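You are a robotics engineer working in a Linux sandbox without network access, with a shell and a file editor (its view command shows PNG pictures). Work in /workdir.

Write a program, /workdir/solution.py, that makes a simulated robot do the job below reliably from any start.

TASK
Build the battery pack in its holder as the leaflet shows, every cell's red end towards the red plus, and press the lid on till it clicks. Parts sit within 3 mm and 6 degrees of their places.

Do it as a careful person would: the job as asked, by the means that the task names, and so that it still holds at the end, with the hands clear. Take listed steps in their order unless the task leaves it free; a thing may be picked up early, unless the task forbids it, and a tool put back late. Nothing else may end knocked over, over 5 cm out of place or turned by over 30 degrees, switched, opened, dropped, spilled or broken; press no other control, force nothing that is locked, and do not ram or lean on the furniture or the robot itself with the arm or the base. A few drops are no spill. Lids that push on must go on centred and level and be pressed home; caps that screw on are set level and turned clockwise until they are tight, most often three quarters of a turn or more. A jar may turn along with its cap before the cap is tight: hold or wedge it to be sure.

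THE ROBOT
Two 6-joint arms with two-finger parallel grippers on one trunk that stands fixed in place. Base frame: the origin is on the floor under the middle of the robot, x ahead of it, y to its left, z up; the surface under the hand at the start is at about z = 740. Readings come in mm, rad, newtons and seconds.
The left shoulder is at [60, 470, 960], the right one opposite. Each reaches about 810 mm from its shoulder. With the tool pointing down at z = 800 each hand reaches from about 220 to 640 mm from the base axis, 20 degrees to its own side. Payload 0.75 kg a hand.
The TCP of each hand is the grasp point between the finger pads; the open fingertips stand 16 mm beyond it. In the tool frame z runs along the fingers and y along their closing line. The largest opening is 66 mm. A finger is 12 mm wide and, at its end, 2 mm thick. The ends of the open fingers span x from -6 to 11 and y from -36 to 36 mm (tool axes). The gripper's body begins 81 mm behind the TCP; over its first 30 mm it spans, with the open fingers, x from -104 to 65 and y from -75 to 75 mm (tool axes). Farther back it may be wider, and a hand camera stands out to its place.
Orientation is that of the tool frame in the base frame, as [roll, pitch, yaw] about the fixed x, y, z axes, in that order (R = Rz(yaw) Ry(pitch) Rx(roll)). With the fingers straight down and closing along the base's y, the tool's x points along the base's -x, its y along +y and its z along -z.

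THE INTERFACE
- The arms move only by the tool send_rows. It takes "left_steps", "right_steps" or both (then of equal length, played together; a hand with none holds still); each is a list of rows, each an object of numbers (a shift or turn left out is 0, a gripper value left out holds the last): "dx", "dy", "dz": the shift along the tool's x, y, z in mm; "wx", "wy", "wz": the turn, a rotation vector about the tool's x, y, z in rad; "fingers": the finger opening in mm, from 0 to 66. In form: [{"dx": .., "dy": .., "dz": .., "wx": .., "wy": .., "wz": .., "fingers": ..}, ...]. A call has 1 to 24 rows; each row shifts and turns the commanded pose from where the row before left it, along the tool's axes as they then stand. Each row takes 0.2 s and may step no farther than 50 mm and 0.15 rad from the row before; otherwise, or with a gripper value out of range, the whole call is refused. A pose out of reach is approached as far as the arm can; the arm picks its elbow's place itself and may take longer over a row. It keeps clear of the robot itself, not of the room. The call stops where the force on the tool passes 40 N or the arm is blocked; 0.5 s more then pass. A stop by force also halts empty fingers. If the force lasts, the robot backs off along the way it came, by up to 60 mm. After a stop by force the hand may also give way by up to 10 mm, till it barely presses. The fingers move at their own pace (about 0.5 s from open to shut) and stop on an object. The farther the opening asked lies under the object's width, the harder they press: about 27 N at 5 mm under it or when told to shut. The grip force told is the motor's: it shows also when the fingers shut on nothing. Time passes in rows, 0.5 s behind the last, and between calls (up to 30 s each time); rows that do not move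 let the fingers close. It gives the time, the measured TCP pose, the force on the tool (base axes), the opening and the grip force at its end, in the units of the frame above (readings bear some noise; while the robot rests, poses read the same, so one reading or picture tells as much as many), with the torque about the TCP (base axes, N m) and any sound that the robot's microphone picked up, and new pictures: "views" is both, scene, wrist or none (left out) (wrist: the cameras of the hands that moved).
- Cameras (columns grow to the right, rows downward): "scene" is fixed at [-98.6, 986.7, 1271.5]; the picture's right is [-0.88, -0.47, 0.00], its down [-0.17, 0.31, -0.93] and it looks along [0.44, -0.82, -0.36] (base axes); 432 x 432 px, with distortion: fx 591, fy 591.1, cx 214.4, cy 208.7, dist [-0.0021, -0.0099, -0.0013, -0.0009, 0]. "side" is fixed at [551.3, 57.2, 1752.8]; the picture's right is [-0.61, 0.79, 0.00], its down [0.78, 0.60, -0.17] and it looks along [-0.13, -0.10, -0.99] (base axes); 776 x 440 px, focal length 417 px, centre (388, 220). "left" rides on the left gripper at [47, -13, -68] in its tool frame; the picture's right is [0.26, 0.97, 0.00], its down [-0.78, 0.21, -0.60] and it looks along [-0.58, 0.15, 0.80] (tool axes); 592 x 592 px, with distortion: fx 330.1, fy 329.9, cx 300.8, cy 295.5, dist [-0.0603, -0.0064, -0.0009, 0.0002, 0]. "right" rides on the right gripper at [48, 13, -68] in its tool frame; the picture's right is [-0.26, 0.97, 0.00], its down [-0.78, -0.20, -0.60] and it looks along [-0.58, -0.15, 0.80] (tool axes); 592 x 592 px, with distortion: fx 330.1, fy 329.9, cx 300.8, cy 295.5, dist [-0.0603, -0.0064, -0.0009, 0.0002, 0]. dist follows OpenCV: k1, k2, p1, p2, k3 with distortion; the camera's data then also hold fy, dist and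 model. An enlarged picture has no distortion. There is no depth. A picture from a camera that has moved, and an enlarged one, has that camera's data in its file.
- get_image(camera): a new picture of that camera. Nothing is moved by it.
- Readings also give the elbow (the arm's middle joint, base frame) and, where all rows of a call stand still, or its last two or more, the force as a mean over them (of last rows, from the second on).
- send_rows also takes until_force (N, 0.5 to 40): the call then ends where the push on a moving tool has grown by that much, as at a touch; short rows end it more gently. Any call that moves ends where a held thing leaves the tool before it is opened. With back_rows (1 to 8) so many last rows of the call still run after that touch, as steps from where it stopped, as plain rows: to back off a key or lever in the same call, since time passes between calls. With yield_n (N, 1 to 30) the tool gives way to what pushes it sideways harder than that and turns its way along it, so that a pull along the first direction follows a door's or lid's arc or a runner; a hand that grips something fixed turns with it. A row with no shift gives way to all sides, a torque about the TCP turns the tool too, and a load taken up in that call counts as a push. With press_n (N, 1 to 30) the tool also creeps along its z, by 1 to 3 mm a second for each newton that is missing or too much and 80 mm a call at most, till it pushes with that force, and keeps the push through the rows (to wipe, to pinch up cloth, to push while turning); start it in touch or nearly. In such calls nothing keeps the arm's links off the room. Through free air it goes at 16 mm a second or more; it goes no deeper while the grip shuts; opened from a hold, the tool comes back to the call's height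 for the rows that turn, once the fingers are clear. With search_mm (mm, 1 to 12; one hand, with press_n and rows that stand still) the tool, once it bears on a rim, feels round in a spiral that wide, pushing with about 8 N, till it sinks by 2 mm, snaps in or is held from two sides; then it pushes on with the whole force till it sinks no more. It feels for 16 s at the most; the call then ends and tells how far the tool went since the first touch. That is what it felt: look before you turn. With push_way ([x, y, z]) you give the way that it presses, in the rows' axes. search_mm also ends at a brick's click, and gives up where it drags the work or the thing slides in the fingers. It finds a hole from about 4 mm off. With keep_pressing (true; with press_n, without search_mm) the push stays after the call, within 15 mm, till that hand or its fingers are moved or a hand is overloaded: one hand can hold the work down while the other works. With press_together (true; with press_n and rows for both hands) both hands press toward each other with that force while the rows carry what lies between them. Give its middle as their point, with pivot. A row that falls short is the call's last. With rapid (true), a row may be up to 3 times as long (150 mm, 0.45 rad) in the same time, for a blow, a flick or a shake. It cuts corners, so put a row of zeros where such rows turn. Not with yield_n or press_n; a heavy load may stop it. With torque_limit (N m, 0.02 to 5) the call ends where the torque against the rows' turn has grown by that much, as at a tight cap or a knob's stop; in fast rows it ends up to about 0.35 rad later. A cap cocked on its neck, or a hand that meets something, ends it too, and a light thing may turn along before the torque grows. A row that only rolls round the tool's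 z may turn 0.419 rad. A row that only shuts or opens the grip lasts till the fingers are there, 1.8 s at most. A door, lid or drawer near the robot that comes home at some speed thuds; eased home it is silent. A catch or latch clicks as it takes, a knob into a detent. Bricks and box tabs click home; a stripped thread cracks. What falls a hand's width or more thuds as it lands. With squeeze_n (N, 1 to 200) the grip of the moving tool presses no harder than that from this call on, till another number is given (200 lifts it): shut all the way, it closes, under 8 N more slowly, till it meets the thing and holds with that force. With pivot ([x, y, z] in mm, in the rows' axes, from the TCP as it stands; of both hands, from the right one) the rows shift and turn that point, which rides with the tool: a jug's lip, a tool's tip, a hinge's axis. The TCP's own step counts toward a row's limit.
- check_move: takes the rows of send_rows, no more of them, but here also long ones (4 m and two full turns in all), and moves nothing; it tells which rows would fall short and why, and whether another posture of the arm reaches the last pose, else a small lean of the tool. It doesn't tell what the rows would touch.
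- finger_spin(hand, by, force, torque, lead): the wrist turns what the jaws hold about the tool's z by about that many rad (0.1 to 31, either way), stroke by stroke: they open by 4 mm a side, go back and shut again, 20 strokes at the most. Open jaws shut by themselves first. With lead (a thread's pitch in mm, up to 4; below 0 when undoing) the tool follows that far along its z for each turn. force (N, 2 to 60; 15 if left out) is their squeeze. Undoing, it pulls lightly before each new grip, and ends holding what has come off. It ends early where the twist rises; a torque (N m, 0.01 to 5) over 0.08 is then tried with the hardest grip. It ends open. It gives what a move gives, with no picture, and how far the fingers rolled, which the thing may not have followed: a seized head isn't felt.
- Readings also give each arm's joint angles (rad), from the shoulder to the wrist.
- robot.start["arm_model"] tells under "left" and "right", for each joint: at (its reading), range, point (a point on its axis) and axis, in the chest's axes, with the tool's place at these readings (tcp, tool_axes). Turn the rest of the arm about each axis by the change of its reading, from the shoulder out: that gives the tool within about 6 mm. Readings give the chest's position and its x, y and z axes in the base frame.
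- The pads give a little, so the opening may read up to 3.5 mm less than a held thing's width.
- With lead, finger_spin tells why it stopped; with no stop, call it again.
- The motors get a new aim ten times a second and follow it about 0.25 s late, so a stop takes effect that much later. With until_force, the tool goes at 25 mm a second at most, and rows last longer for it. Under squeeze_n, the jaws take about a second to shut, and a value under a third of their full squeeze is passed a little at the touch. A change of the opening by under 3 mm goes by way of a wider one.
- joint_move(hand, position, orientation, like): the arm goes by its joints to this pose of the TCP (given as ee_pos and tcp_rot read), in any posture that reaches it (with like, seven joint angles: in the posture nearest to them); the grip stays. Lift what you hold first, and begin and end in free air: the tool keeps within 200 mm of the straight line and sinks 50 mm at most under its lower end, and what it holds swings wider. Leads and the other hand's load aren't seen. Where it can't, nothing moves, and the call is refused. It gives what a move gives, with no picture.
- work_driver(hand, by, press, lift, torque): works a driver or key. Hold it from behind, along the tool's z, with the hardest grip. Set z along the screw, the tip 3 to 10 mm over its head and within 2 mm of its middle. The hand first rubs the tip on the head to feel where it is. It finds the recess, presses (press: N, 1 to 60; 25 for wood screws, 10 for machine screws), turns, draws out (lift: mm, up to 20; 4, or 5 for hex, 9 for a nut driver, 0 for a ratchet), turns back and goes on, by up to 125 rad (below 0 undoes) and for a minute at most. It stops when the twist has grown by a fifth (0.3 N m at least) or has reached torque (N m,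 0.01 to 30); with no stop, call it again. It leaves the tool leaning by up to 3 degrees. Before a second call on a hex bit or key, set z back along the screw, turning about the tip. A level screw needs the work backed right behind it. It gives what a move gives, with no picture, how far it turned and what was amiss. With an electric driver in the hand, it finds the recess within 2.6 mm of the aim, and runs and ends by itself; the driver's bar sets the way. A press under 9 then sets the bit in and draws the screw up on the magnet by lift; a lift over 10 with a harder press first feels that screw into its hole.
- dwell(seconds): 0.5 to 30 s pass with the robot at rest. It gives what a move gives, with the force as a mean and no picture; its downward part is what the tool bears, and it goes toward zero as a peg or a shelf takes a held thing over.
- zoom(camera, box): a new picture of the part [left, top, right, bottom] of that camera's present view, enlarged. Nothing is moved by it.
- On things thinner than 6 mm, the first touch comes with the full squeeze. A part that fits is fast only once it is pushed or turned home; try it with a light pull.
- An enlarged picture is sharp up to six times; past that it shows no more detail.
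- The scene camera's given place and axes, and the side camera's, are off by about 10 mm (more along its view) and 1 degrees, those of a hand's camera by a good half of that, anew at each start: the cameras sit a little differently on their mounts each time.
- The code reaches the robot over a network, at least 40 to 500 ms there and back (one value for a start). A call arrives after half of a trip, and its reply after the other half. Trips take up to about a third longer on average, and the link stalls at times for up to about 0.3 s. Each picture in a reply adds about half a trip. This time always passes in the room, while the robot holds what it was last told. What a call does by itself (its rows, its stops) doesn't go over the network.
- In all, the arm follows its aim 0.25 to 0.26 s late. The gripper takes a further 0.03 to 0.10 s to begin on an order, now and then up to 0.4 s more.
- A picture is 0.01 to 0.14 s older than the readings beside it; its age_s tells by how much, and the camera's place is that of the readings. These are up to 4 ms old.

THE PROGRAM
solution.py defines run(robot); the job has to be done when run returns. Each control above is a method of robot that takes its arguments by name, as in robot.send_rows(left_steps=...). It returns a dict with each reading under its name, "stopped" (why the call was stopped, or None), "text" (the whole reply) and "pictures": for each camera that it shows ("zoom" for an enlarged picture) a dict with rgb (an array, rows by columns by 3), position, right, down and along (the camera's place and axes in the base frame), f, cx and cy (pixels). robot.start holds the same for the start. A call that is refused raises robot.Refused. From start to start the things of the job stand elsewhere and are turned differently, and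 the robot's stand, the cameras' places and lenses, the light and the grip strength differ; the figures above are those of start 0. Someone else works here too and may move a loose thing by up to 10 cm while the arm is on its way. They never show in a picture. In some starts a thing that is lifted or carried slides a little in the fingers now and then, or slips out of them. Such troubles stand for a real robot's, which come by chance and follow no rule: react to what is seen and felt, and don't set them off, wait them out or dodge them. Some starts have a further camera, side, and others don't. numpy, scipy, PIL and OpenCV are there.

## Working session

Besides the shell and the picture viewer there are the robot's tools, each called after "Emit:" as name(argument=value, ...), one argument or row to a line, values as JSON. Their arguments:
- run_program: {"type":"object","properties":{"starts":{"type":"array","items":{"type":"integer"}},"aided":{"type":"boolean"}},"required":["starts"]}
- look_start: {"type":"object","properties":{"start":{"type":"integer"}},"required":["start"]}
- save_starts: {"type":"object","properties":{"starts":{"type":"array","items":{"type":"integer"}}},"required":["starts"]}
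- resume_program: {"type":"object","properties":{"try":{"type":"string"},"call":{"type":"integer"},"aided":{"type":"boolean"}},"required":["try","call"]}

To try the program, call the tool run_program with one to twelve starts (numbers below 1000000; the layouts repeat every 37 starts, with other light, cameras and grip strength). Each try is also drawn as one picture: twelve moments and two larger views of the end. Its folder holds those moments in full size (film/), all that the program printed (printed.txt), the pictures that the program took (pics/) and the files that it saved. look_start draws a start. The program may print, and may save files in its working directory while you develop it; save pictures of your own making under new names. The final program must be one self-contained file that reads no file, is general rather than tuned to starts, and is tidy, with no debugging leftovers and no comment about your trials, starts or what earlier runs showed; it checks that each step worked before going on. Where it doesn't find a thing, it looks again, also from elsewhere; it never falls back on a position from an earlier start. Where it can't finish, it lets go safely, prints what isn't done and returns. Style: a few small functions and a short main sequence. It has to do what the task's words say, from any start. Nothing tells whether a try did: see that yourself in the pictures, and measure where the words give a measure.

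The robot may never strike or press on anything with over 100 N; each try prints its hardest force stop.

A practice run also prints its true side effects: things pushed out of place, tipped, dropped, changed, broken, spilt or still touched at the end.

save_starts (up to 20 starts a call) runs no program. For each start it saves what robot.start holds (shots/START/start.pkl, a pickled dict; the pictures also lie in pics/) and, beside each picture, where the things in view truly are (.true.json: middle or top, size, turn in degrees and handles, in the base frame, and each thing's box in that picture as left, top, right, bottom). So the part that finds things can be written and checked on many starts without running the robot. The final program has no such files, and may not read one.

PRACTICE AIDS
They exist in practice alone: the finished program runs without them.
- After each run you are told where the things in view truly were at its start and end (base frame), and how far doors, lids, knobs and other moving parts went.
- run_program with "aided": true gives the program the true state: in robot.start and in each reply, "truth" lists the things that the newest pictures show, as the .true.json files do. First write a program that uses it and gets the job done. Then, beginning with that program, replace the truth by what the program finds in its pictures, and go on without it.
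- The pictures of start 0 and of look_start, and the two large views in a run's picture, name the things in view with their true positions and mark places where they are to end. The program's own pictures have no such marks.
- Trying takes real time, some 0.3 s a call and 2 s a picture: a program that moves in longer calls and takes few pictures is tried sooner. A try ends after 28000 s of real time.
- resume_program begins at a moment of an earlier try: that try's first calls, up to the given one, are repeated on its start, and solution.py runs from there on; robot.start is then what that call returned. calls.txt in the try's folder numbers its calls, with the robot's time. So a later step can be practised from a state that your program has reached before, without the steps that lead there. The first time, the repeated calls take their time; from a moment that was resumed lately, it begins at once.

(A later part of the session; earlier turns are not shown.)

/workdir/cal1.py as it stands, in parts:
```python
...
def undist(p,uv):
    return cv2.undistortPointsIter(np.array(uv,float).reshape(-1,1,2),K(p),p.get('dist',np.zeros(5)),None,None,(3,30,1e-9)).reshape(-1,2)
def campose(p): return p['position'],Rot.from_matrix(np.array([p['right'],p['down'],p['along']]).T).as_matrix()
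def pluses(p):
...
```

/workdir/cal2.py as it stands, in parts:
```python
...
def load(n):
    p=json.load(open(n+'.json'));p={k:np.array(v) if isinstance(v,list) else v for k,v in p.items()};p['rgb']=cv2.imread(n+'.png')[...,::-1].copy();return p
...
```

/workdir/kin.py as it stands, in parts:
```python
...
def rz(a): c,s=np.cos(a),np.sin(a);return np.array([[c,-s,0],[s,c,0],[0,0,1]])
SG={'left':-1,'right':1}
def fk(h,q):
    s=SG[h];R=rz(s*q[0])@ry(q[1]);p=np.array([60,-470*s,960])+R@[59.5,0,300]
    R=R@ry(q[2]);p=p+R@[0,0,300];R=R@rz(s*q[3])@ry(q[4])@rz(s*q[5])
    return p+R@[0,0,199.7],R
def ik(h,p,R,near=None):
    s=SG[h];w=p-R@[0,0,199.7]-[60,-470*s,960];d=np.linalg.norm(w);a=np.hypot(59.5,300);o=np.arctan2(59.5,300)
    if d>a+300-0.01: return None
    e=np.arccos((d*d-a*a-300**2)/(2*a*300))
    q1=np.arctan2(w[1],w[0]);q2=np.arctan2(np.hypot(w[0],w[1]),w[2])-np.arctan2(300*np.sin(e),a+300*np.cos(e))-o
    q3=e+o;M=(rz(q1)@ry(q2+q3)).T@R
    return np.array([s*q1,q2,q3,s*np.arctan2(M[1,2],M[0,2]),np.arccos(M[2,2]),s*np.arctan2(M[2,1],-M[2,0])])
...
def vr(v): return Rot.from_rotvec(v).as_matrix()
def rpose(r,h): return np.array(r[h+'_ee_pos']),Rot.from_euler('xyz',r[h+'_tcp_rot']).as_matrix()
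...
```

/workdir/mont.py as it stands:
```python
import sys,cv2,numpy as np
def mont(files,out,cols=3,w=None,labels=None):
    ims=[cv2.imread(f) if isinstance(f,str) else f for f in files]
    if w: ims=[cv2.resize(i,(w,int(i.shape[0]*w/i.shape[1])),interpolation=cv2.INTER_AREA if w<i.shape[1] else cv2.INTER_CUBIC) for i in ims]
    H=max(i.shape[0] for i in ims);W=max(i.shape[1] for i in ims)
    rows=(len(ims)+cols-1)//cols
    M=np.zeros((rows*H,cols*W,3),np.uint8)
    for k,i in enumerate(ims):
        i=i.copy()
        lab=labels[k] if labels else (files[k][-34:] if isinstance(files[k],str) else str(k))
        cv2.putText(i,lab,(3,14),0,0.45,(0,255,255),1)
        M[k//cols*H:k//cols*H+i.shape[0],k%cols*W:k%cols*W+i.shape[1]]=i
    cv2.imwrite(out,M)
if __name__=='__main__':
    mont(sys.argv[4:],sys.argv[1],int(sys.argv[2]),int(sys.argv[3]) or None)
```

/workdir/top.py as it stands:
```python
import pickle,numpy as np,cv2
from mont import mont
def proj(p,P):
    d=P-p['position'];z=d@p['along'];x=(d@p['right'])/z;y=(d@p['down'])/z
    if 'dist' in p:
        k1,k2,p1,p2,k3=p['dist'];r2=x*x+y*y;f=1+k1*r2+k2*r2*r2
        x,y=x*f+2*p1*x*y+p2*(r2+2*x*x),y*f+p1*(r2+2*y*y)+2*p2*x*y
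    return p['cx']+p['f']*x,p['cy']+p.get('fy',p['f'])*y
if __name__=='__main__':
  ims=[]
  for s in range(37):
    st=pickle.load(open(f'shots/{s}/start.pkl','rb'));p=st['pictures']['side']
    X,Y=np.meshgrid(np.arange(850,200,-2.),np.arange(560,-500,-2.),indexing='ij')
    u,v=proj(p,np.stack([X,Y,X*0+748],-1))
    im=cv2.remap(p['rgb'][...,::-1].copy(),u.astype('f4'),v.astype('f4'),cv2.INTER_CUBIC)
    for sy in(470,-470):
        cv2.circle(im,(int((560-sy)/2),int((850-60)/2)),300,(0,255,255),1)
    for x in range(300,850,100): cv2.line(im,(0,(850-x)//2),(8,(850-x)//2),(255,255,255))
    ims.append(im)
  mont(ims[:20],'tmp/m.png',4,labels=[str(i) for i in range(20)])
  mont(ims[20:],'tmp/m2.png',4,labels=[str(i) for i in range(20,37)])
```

Emit:
run_program(
  starts=[21],
)

```text
start 21: the program ran to its end; ended at 208 s after 100 calls; force stops 0; side effects: none; picture: runs/011_start21/film.png
truly, at the start (base frame, mm): grey pack shell middle [322.0, 24.0, 746.0], turned -91.0 degrees; nickel contact plate middle [323.0, 349.0, 755.0], turned -89.0 degrees; nickel contact plate middle [324.0, 309.0, 755.0], turned -89.0 degrees; nickel contact plate middle [325.0, 269.0, 755.0], turned -89.0 degrees; nickel contact plate middle [326.0, 229.0, 755.0], turned -89.0 degrees; green guard board middle [379.0, 291.0, 755.0], turned -89.0 degrees; blue pack connector middle [427.0, 322.0, 749.0], turned -6.0 degrees; white thermal cutout middle [282.0, 179.0, 748.0], turned 147.0 degrees; lithium cell middle [390.0, -170.0, 755.0], turned -97.0 degrees; lithium cell middle [380.0, -253.0, 755.0], turned 83.0 degrees; lithium cell middle [428.0, -174.0, 755.0], turned -97.0 degrees; lithium cell middle [418.0, -258.0, 755.0], turned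 -97.0 degrees; lithium cell middle [466.0, -179.0, 755.0], turned 83.0 degrees; lithium cell middle [456.0, -262.0, 755.0], turned -97.0 degrees; lithium cell middle [503.0, -183.0, 755.0], turned 83.0 degrees; lithium cell middle [493.0, -267.0, 755.0], turned -97.0 degrees
truly, at the end (base frame, mm): grey pack shell middle [322.0, 24.0, 746.0], turned -91.0 degrees; nickel contact plate middle [323.0, 349.0, 755.0], turned -89.0 degrees; nickel contact plate middle [324.0, 309.0, 755.0], turned -89.0 degrees; nickel contact plate middle [325.0, 269.0, 755.0], turned -89.0 degrees; nickel contact plate middle [326.0, 229.0, 755.0], turned -89.0 degrees; green guard board middle [379.0, 291.0, 755.0], turned -89.0 degrees; blue pack connector middle [427.0, 322.0, 749.0], turned -6.0 degrees; white thermal cutout middle [282.0, 179.0, 748.0], turned 147.0 degrees; lithium cell middle [390.0, -170.0, 755.0], turned -97.0 degrees; lithium cell middle [380.0, -253.0, 755.0], turned 83.0 degrees; lithium cell middle [428.0, -174.0, 755.0], turned -97.0 degrees; lithium cell middle [418.0, -258.0, 755.0], turned -97.0 degrees; lithium cell middle [466.0, -179.0, 755.0], turned 83.0 degrees; lithium cell middle [456.0, -262.0, 755.0], turned -97.0 degrees; lithium cell middle [503.0, -183.0, 755.0], turned 83.0 degrees; lithium cell middle [493.0, -267.0, 755.0], turned -97.0 degrees
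skip [322.  24. 746.] 230 [332.         -35.4777239  889.24597851]
skip [322.  24. 746.] 220 [313.          52.20286829 888.67010275]
skip [322.  24. 746.] 230 [332.          83.4777239  889.24597851]
```

```bash
cd /workdir; cat > geo.py <<'E'
from cal1 import *
from top import proj
from mont import mont
st,L=pickle.load(open('runs/011_start21/log.pkl','rb'))
V=[]
for i,l in enumerate(L):
    h=l['h'];p=l['r']['pictures'].get('zoom' if 'zoom' in l else h)
    if p is None: continue
    if 'zoom' not in l: last=l['r'];c0=campose(p)
    T=np.eye(4);T[:3,3],T[:3,:3]=rpose(last,h)
    if 'zoom' in l:
        c1=campose(p);dR=c1[1]@c0[1].T;T[:3,3]=c1[0]+dR@(T[:3,3]-c0[0]);T[:3,:3]=dR@T[:3,:3]
    V.append(dict(i=len(V),h=h,p=p,q=ik(h,T[:3,3],T[:3,:3]),z='zoom' in l,op=last[h+'_opening']))
M={}
for h in SG:
    p,R=rpose(st,h);c,C=campose(st['pictures'][h]);M[h]=(R.T@(c-p),R.T@C)
G=np.array([[u,v,0] for v in(-22,0,22) for u in(-68.4,0,68.4)],float)
def cam(v,x):
    h=v['h'];y=x[3:15] if h=='left' else x[15:27];p,R=fk(h,v['q']+y[:6]/1000)
    return p+R@(M[h][0]+y[6:9]),R@vr(y[9:12]/1000)@M[h][1]
def pic(v,x):
    c,C=cam(v,x);return {**v['p'],'position':c,'right':C[:,0],'down':C[:,1],'along':C[:,2]}
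if __name__=='__main__':
  for v in V:
    if v['z']: continue
    uv=pluses(v['p'])
    if len(uv)<9: continue
    x=undist(v['p'],uv);c,R=campose(v['p']);d=np.c_[x,np.ones(len(x))]@R.T;P=c+d*((742-c[2])/d[:,2])[:,None]
    Q=(P-[322,24,740])@rz(np.radians(-91));k=(abs(Q[:,0])<140)&(abs(Q[:,1])<75)
    if k.sum()!=9: continue
    Q=Q[k];o=np.argsort(Q[:,0]).reshape(3,3);o=np.array([r[np.argsort(Q[r,1])] for r in o]).T.ravel();v['uv']=uv[k][o]
  U=[v for v in V if 'uv' in v];print([v['i'] for v in U])
  def res(x):
    W=(G+[x[0],x[1],0])@rz(np.radians(-91+x[2])).T+[322,24,742]
    return np.r_[np.concatenate([(np.array(proj(pic(v,x),W)).T-v['uv']).ravel() for v in U]),(x[0]-24)/2,(x[1]+13)/2,x[2]/.3,x[3:9]/40,x[15:21]/40,x[9:12]/5,x[21:24]/5,x[12:15]/10,x[24:]/10]
  f=least_squares(res,np.zeros(27));print(f.x,f.fun[:-27].std())
  for v in V:
    v['pic']=pic(v,f.x)
    if 'uv' in v:
        ok,r,t=cv2.solvePnP(G,undist(v['p'],v['uv']),np.eye(3),None);R=vr(r.ravel()).T;c=-R@t.ravel();pn=(c,R,cam(v,f.x));v['pnp']=(c,R)
    elif v['z'] and pn is not None:
        c,C=cam(v,f.x);v['pnp']=(pn[0]+pn[1]@pn[2][1].T@(c-pn[2][0]),pn[1]@pn[2][1].T@C)
    else: pn=None
    p,R=fk(v['h'],v['q']+(f.x[3:9] if v['h']=='left' else f.x[15:21])/1000);v['tool']=(p,R)
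  pickle.dump((V,f.x),open('geo.pkl','wb'))
  mont([v['p']['rgb'][...,::-1] for v in V],'tmp/m.png',12,170)
E
python3 geo.py
```

```text
[0, 4, 8, 9, 13, 17, 18, 73, 74, 75]
[ 23.44 -10.98  -0.88  11.19   7.53 -15.67  -5.48 -20.87  13.04   9.82  -2.24  -6.54   3.08  -7.09  -0.86  21.31   8.77  -4.53 -63.66 -32.6   16.42  -8.41   5.29   8.11
  -1.55  -6.09  -0.39] 0.2850176171196837
```

View /workdir/tmp/m.png

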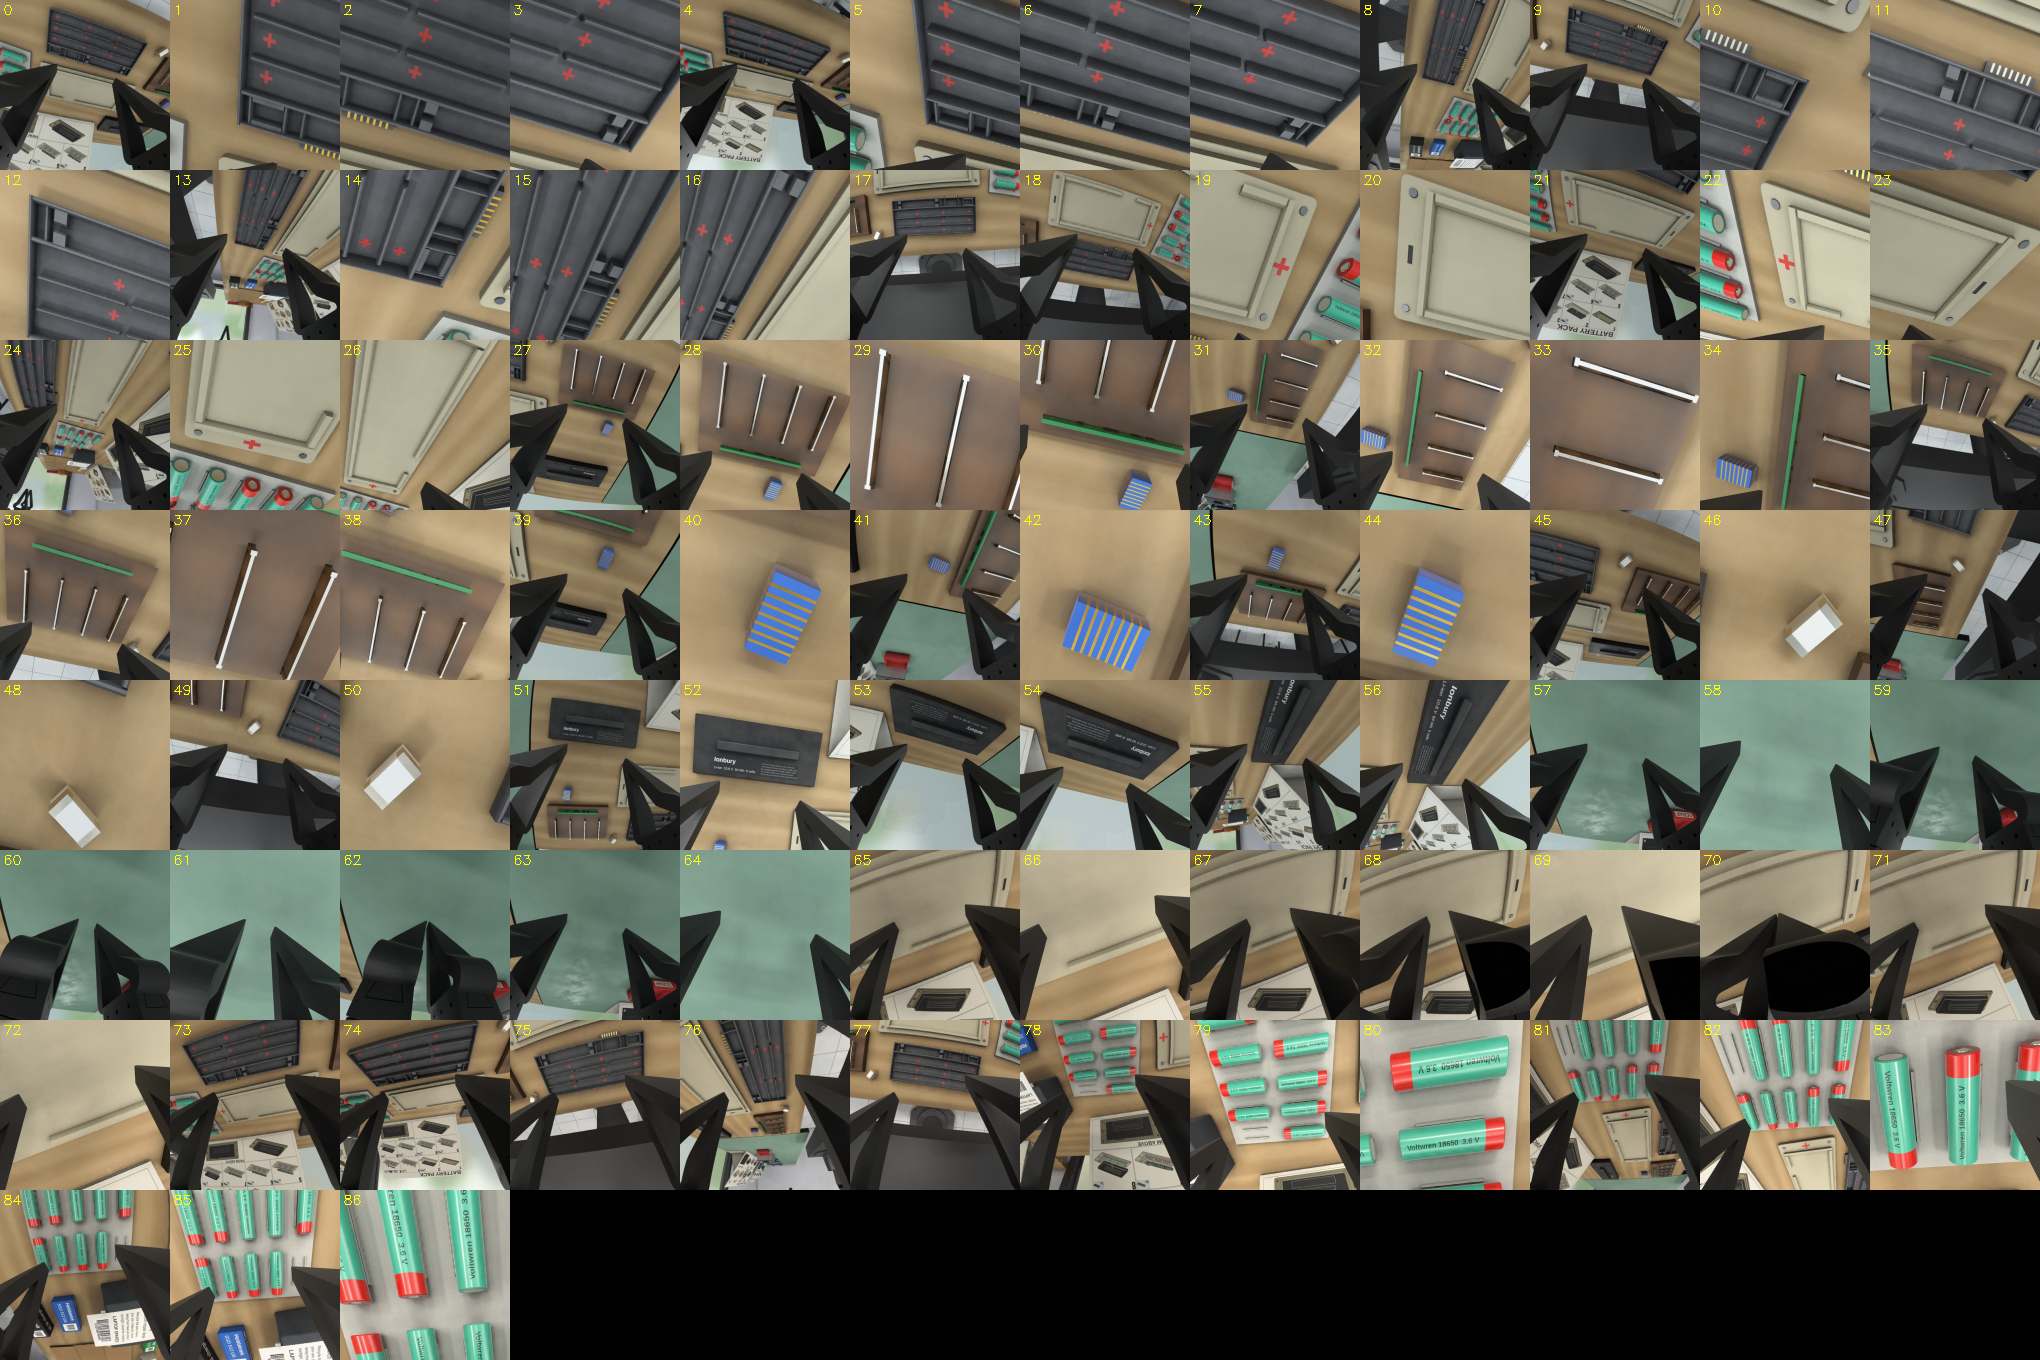

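```bash
cd /workdir; cat > orth.py <<'E'
from cal1 import *
from top import proj
from mont import mont
V,X=pickle.load(open('geo.pkl','rb'))
def pnppic(v,off=(23.5,-11,2)):
    c,C=v['pnp'];return {**v['p'],'position':c+off,'right':C[:,0],'down':C[:,1],'along':C[:,2]}
def ortho(p,x0,x1,y0,y1,z,s=8,T=None,gain=1,grid=5):
    Y,Xg=np.meshgrid(y1-np.arange((y1-y0)*s)/s,x0+np.arange((x1-x0)*s)/s,indexing='ij')
    P=np.stack([Xg,Y,Xg*0+z],-1)
    if T is not None:P=P@T[:3,:3].T+T[:3,3]
    u,v=proj(p,P);im=cv2.remap(p['rgb'][...,::-1].copy(),u.astype('f4'),v.astype('f4'),cv2.INTER_CUBIC)
    im=np.clip(im.astype('f4')*gain,0,255).astype('u1')
    for x in range(-(-x0//grid)*grid,x1,grid):
        for y in range(-(-y0//grid)*grid,y1,grid): cv2.circle(im,(int((x-x0)*s),int((y1-y)*s)),1,(0,255,255) if x%10==0 and y%10==0 else (255,255,0),-1)
        if x%10==0: cv2.putText(im,str(x),(int((x-x0)*s)-10,im.shape[0]-3),0,.4,(0,255,255))
    for y in range(-(-y0//10)*10,y1,10): cv2.putText(im,str(y),(0,int((y1-y)*s)+4),0,.4,(0,255,255))
    return im
if __name__=='__main__':
    for i in(1,2,3,10,11,12,14): print(i,pnppic(V[i])['position'])
    A=[ortho(pnppic(V[i]),x0,x0+85,-10,60,10,8,gain=1.7) for i,x0 in((3,-115),(2,-30),(1,35),(12,-115),(11,-30),(10,35))]
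    mont(A,'tmp/m.png',3)
E
python3 orth.py
```

```text
1 [ 29.09 -53.41 228.32]
2 [ 29.18 -53.31 228.42]
3 [ 29.28 -53.31 228.43]
10 [-15.96  28.58 229.03]
11 [-15.96  28.58 229.13]
12 [-16.06  28.58 229.13]
14 [-106.5   -25.38  191.72]
```

View /workdir/tmp/m.png

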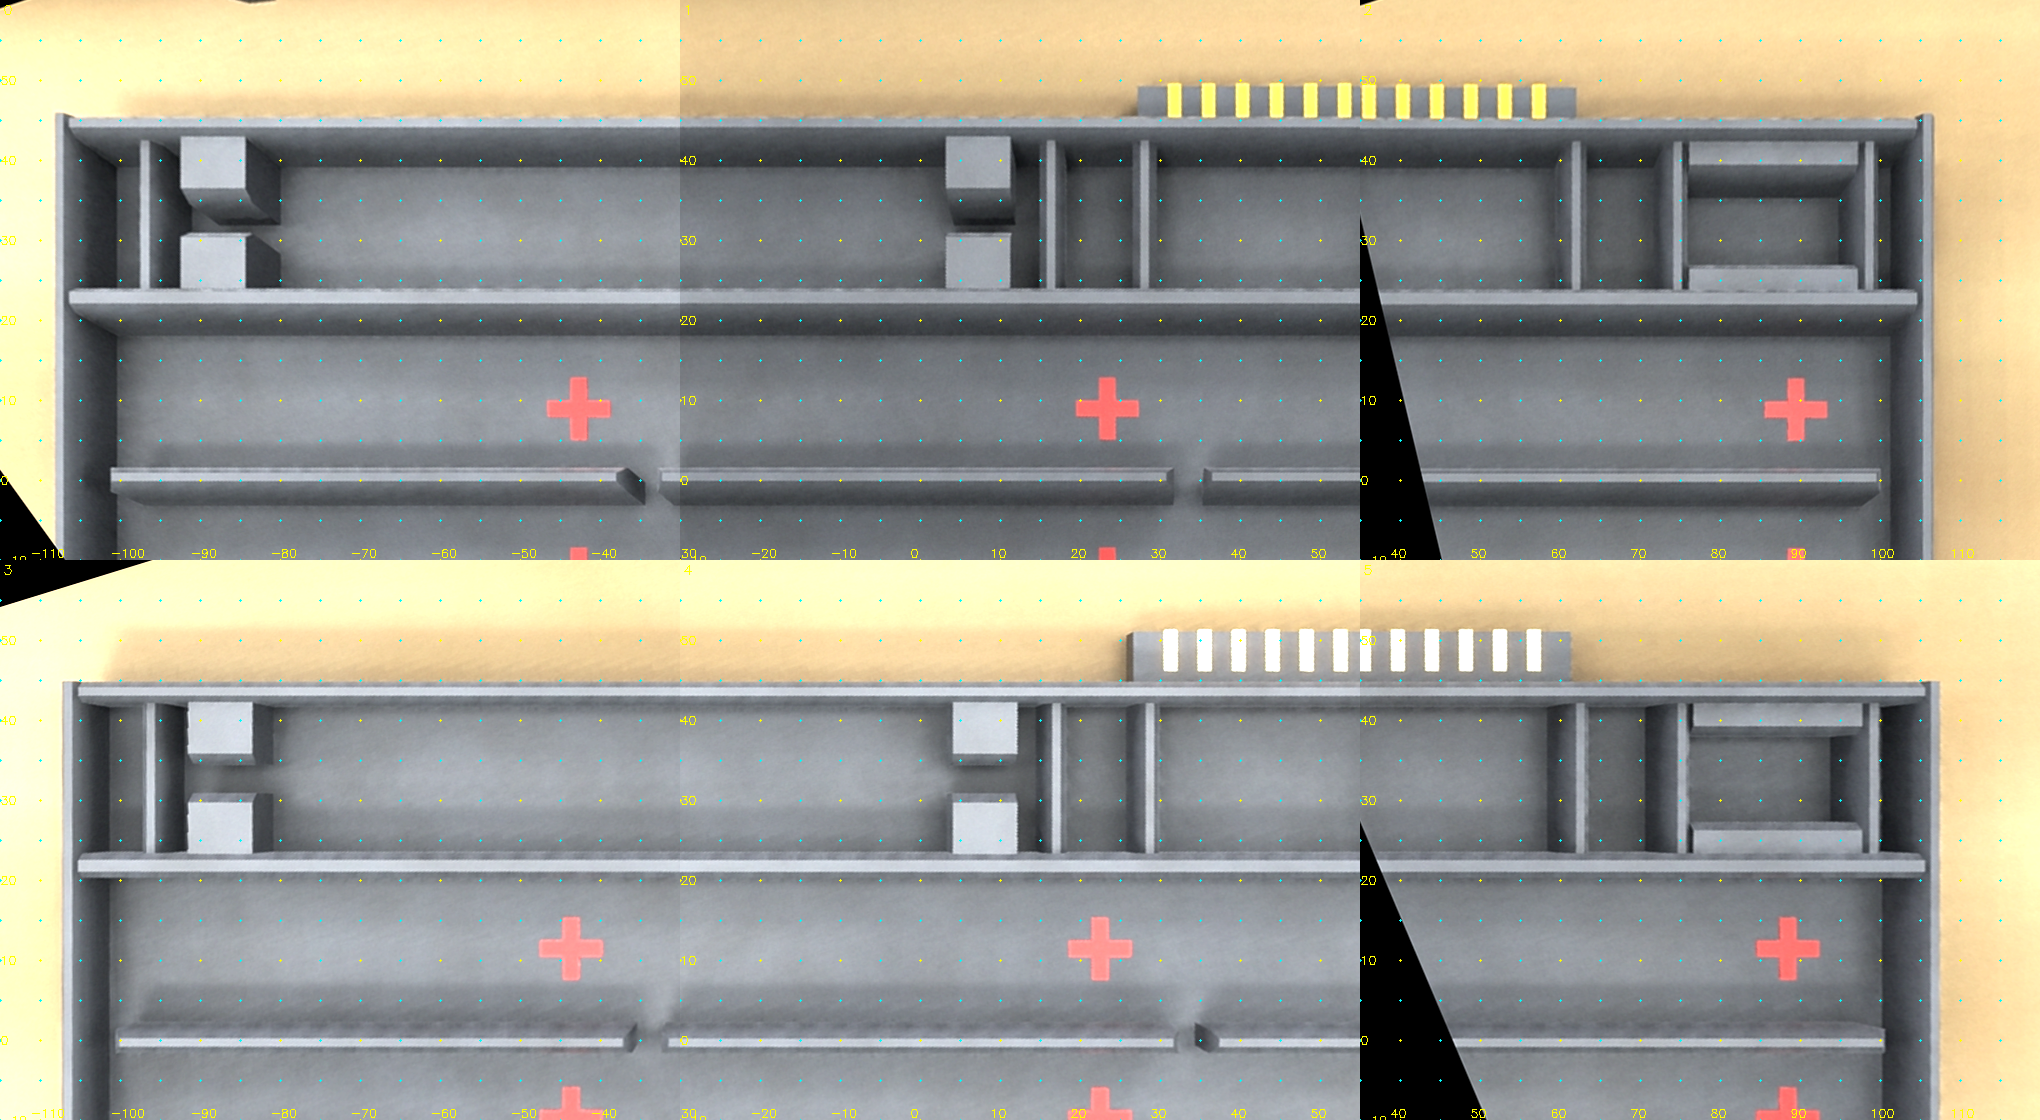

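```bash
cd /workdir; ls -la; cat kin.py; cat ex.py
```

```text
total 90152
drwxr-xr-x  7 agent agent     4096 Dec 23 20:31 .
drwxr-xr-x 22 root  root      4096 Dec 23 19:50 ..
-rw-r--r--  1 agent agent   643424 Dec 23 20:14 cal1.pkl
-rw-r--r--  1 agent agent     2587 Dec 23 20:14 cal1.py
-rw-r--r--  1 agent agent      812 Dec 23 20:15 cal2.py
-rw-r--r--  1 agent agent     2456 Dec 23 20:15 cal3.py
-rw-r--r--  1 agent agent     1150 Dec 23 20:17 cal4.py
-rw-r--r--  1 agent agent     2170 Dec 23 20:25 e1.py
-rw-r--r--  1 agent agent     1524 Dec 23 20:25 ex.py
-rw-r--r--  1 agent agent      670 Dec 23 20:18 fr.py
-rw-r--r--  1 agent agent      886 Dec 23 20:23 fr2.py
-rw-r--r--  1 agent agent 91563874 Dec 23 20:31 geo.pkl
-rw-r--r--  1 agent agent     2347 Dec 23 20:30 geo.py
-rw-r--r--  1 agent agent        0 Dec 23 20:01 head.txt
-rw-r--r--  1 agent agent     1392 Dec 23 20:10 kin.py
-rw-r--r--  1 agent agent       34 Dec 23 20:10 mk.sh
-rw-r--r--  1 agent agent      822 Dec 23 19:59 mont.py
-rw-r--r--  1 agent agent     1254 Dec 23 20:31 orth.py
drwxr-xr-x  2 agent agent     4096 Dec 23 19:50 pics
drwxr-xr-x 13 agent agent     4096 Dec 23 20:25 runs
drwxr-xr-x 39 agent agent     4096 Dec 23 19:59 shots
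-rw-r--r--  1 agent agent     5086 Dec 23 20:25 solution.py
drwxr-xr-x  3 agent agent     4096 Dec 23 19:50 start0
-rw-r--r--  1 agent agent      736 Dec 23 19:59 survey.py
drwxr-xr-x  2 agent agent     4096 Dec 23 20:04 tmp
-rw-r--r--  1 agent agent     1042 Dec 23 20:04 top.py
import numpy as np, cv2, pickle
from scipy.spatial.transform import Rotation as Rot
def rx(a): c,s=np.cos(a),np.sin(a);return np.array([[1,0,0],[0,c,-s],[0,s,c]])
def ry(a): c,s=np.cos(a),np.sin(a);return np.array([[c,0,s],[0,1,0],[-s,0,c]])
def rz(a): c,s=np.cos(a),np.sin(a);return np.array([[c,-s,0],[s,c,0],[0,0,1]])
SG={'left':-1,'right':1}
def fk(h,q):
    s=SG[h];R=rz(s*q[0])@ry(q[1]);p=np.array([60,-470*s,960])+R@[59.5,0,300]
    R=R@ry(q[2]);p=p+R@[0,0,300];R=R@rz(s*q[3])@ry(q[4])@rz(s*q[5])
    return p+R@[0,0,199.7],R
def ik(h,p,R,near=None):
    s=SG[h];w=p-R@[0,0,199.7]-[60,-470*s,960];d=np.linalg.norm(w);a=np.hypot(59.5,300);o=np.arctan2(59.5,300)
    if d>a+300-0.01: return None
    e=np.arccos((d*d-a*a-300**2)/(2*a*300))
    q1=np.arctan2(w[1],w[0]);q2=np.arctan2(np.hypot(w[0],w[1]),w[2])-np.arctan2(300*np.sin(e),a+300*np.cos(e))-o
    q3=e+o;M=(rz(q1)@ry(q2+q3)).T@R
    return np.array([s*q1,q2,q3,s*np.arctan2(M[1,2],M[0,2]),np.arccos(M[2,2]),s*np.arctan2(M[2,1],-M[2,0])])
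D0=np.diag([-1.,1,-1])
def ori(yaw=0,pitch=0,roll=0): return rz(np.radians(yaw))@rx(np.radians(roll))@ry(np.radians(pitch))@D0
def rv(R): return Rot.from_matrix(R).as_rotvec()
def vr(v): return Rot.from_rotvec(v).as_matrix()
def rpose(r,h): return np.array(r[h+'_ee_pos']),Rot.from_euler('xyz',r[h+'_tcp_rot']).as_matrix()
def rq(r,h): return np.array(r[h+'_joint angles'])[[0,1,3,4,5,6]]
class Ex:
    def __init__(s,robot):
        s.robot=robot;s.r=robot.start;s.q={h:rq(s.r,h) for h in SG};s.log=[]
    def rows(s,h,qs,fingers=None):
        out=[];p0,R0=fk(h,s.q[h])
        for q in qs:
            p,R=fk(h,q);d=R0.T@(p-p0);w=rv(R0.T@R);p0,R0=p,R
            out.append(dict(zip(('dx','dy','dz','wx','wy','wz'),map(float,[*d,*w]))))
            if fingers is not None: out[-1]['fingers']=fingers
        s.q[h]=qs[-1];return out
    def goq(s,h,q,views='none',fingers=None,still=0,**kw):
        q0=s.q[h];n=1
        while True:
            qs=[q0+(q-q0)*k/n for k in range(n+1)];P=[fk(h,x) for x in qs]
            if all(np.linalg.norm(a[0]-b[0])<45 and np.linalg.norm(rv(a[1].T@b[1]))<0.145 for a,b in zip(P,P[1:])):break
            n+=1
        rows=s.rows(h,qs[1:]+[q]*still,fingers)
        while rows:
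            s.r=s.robot.send_rows(**{h+'_steps':rows[:24]},views=views if len(rows)<=24 else 'none',**kw);rows=rows[24:]
        s.log.append(dict(h=h,q0=q0,q=q,n=n,r=s.r))
        if s.r['stopped']: print(s.r['stopped'])
        return s.r
    def go(s,h,p,R,**kw): return s.goq(h,ik(h,np.array(p,float),R),**kw)
    def zoom(s,c,box):
        r=s.robot.zoom(camera=c,box=[float(b) for b in box]);s.log.append(dict(h=c,zoom=box,r=r));return r
    def px(s,pic,P):
        d=np.array(P)-pic['position'];z=d@pic['along']
        return np.array([pic['cx']+pic['f']*(d@pic['right'])/z,pic['cy']+pic['f']*(d@pic['down'])/z])
    def save(s): pickle.dump((s.robot.start,s.log),open('log.pkl','wb'))
```

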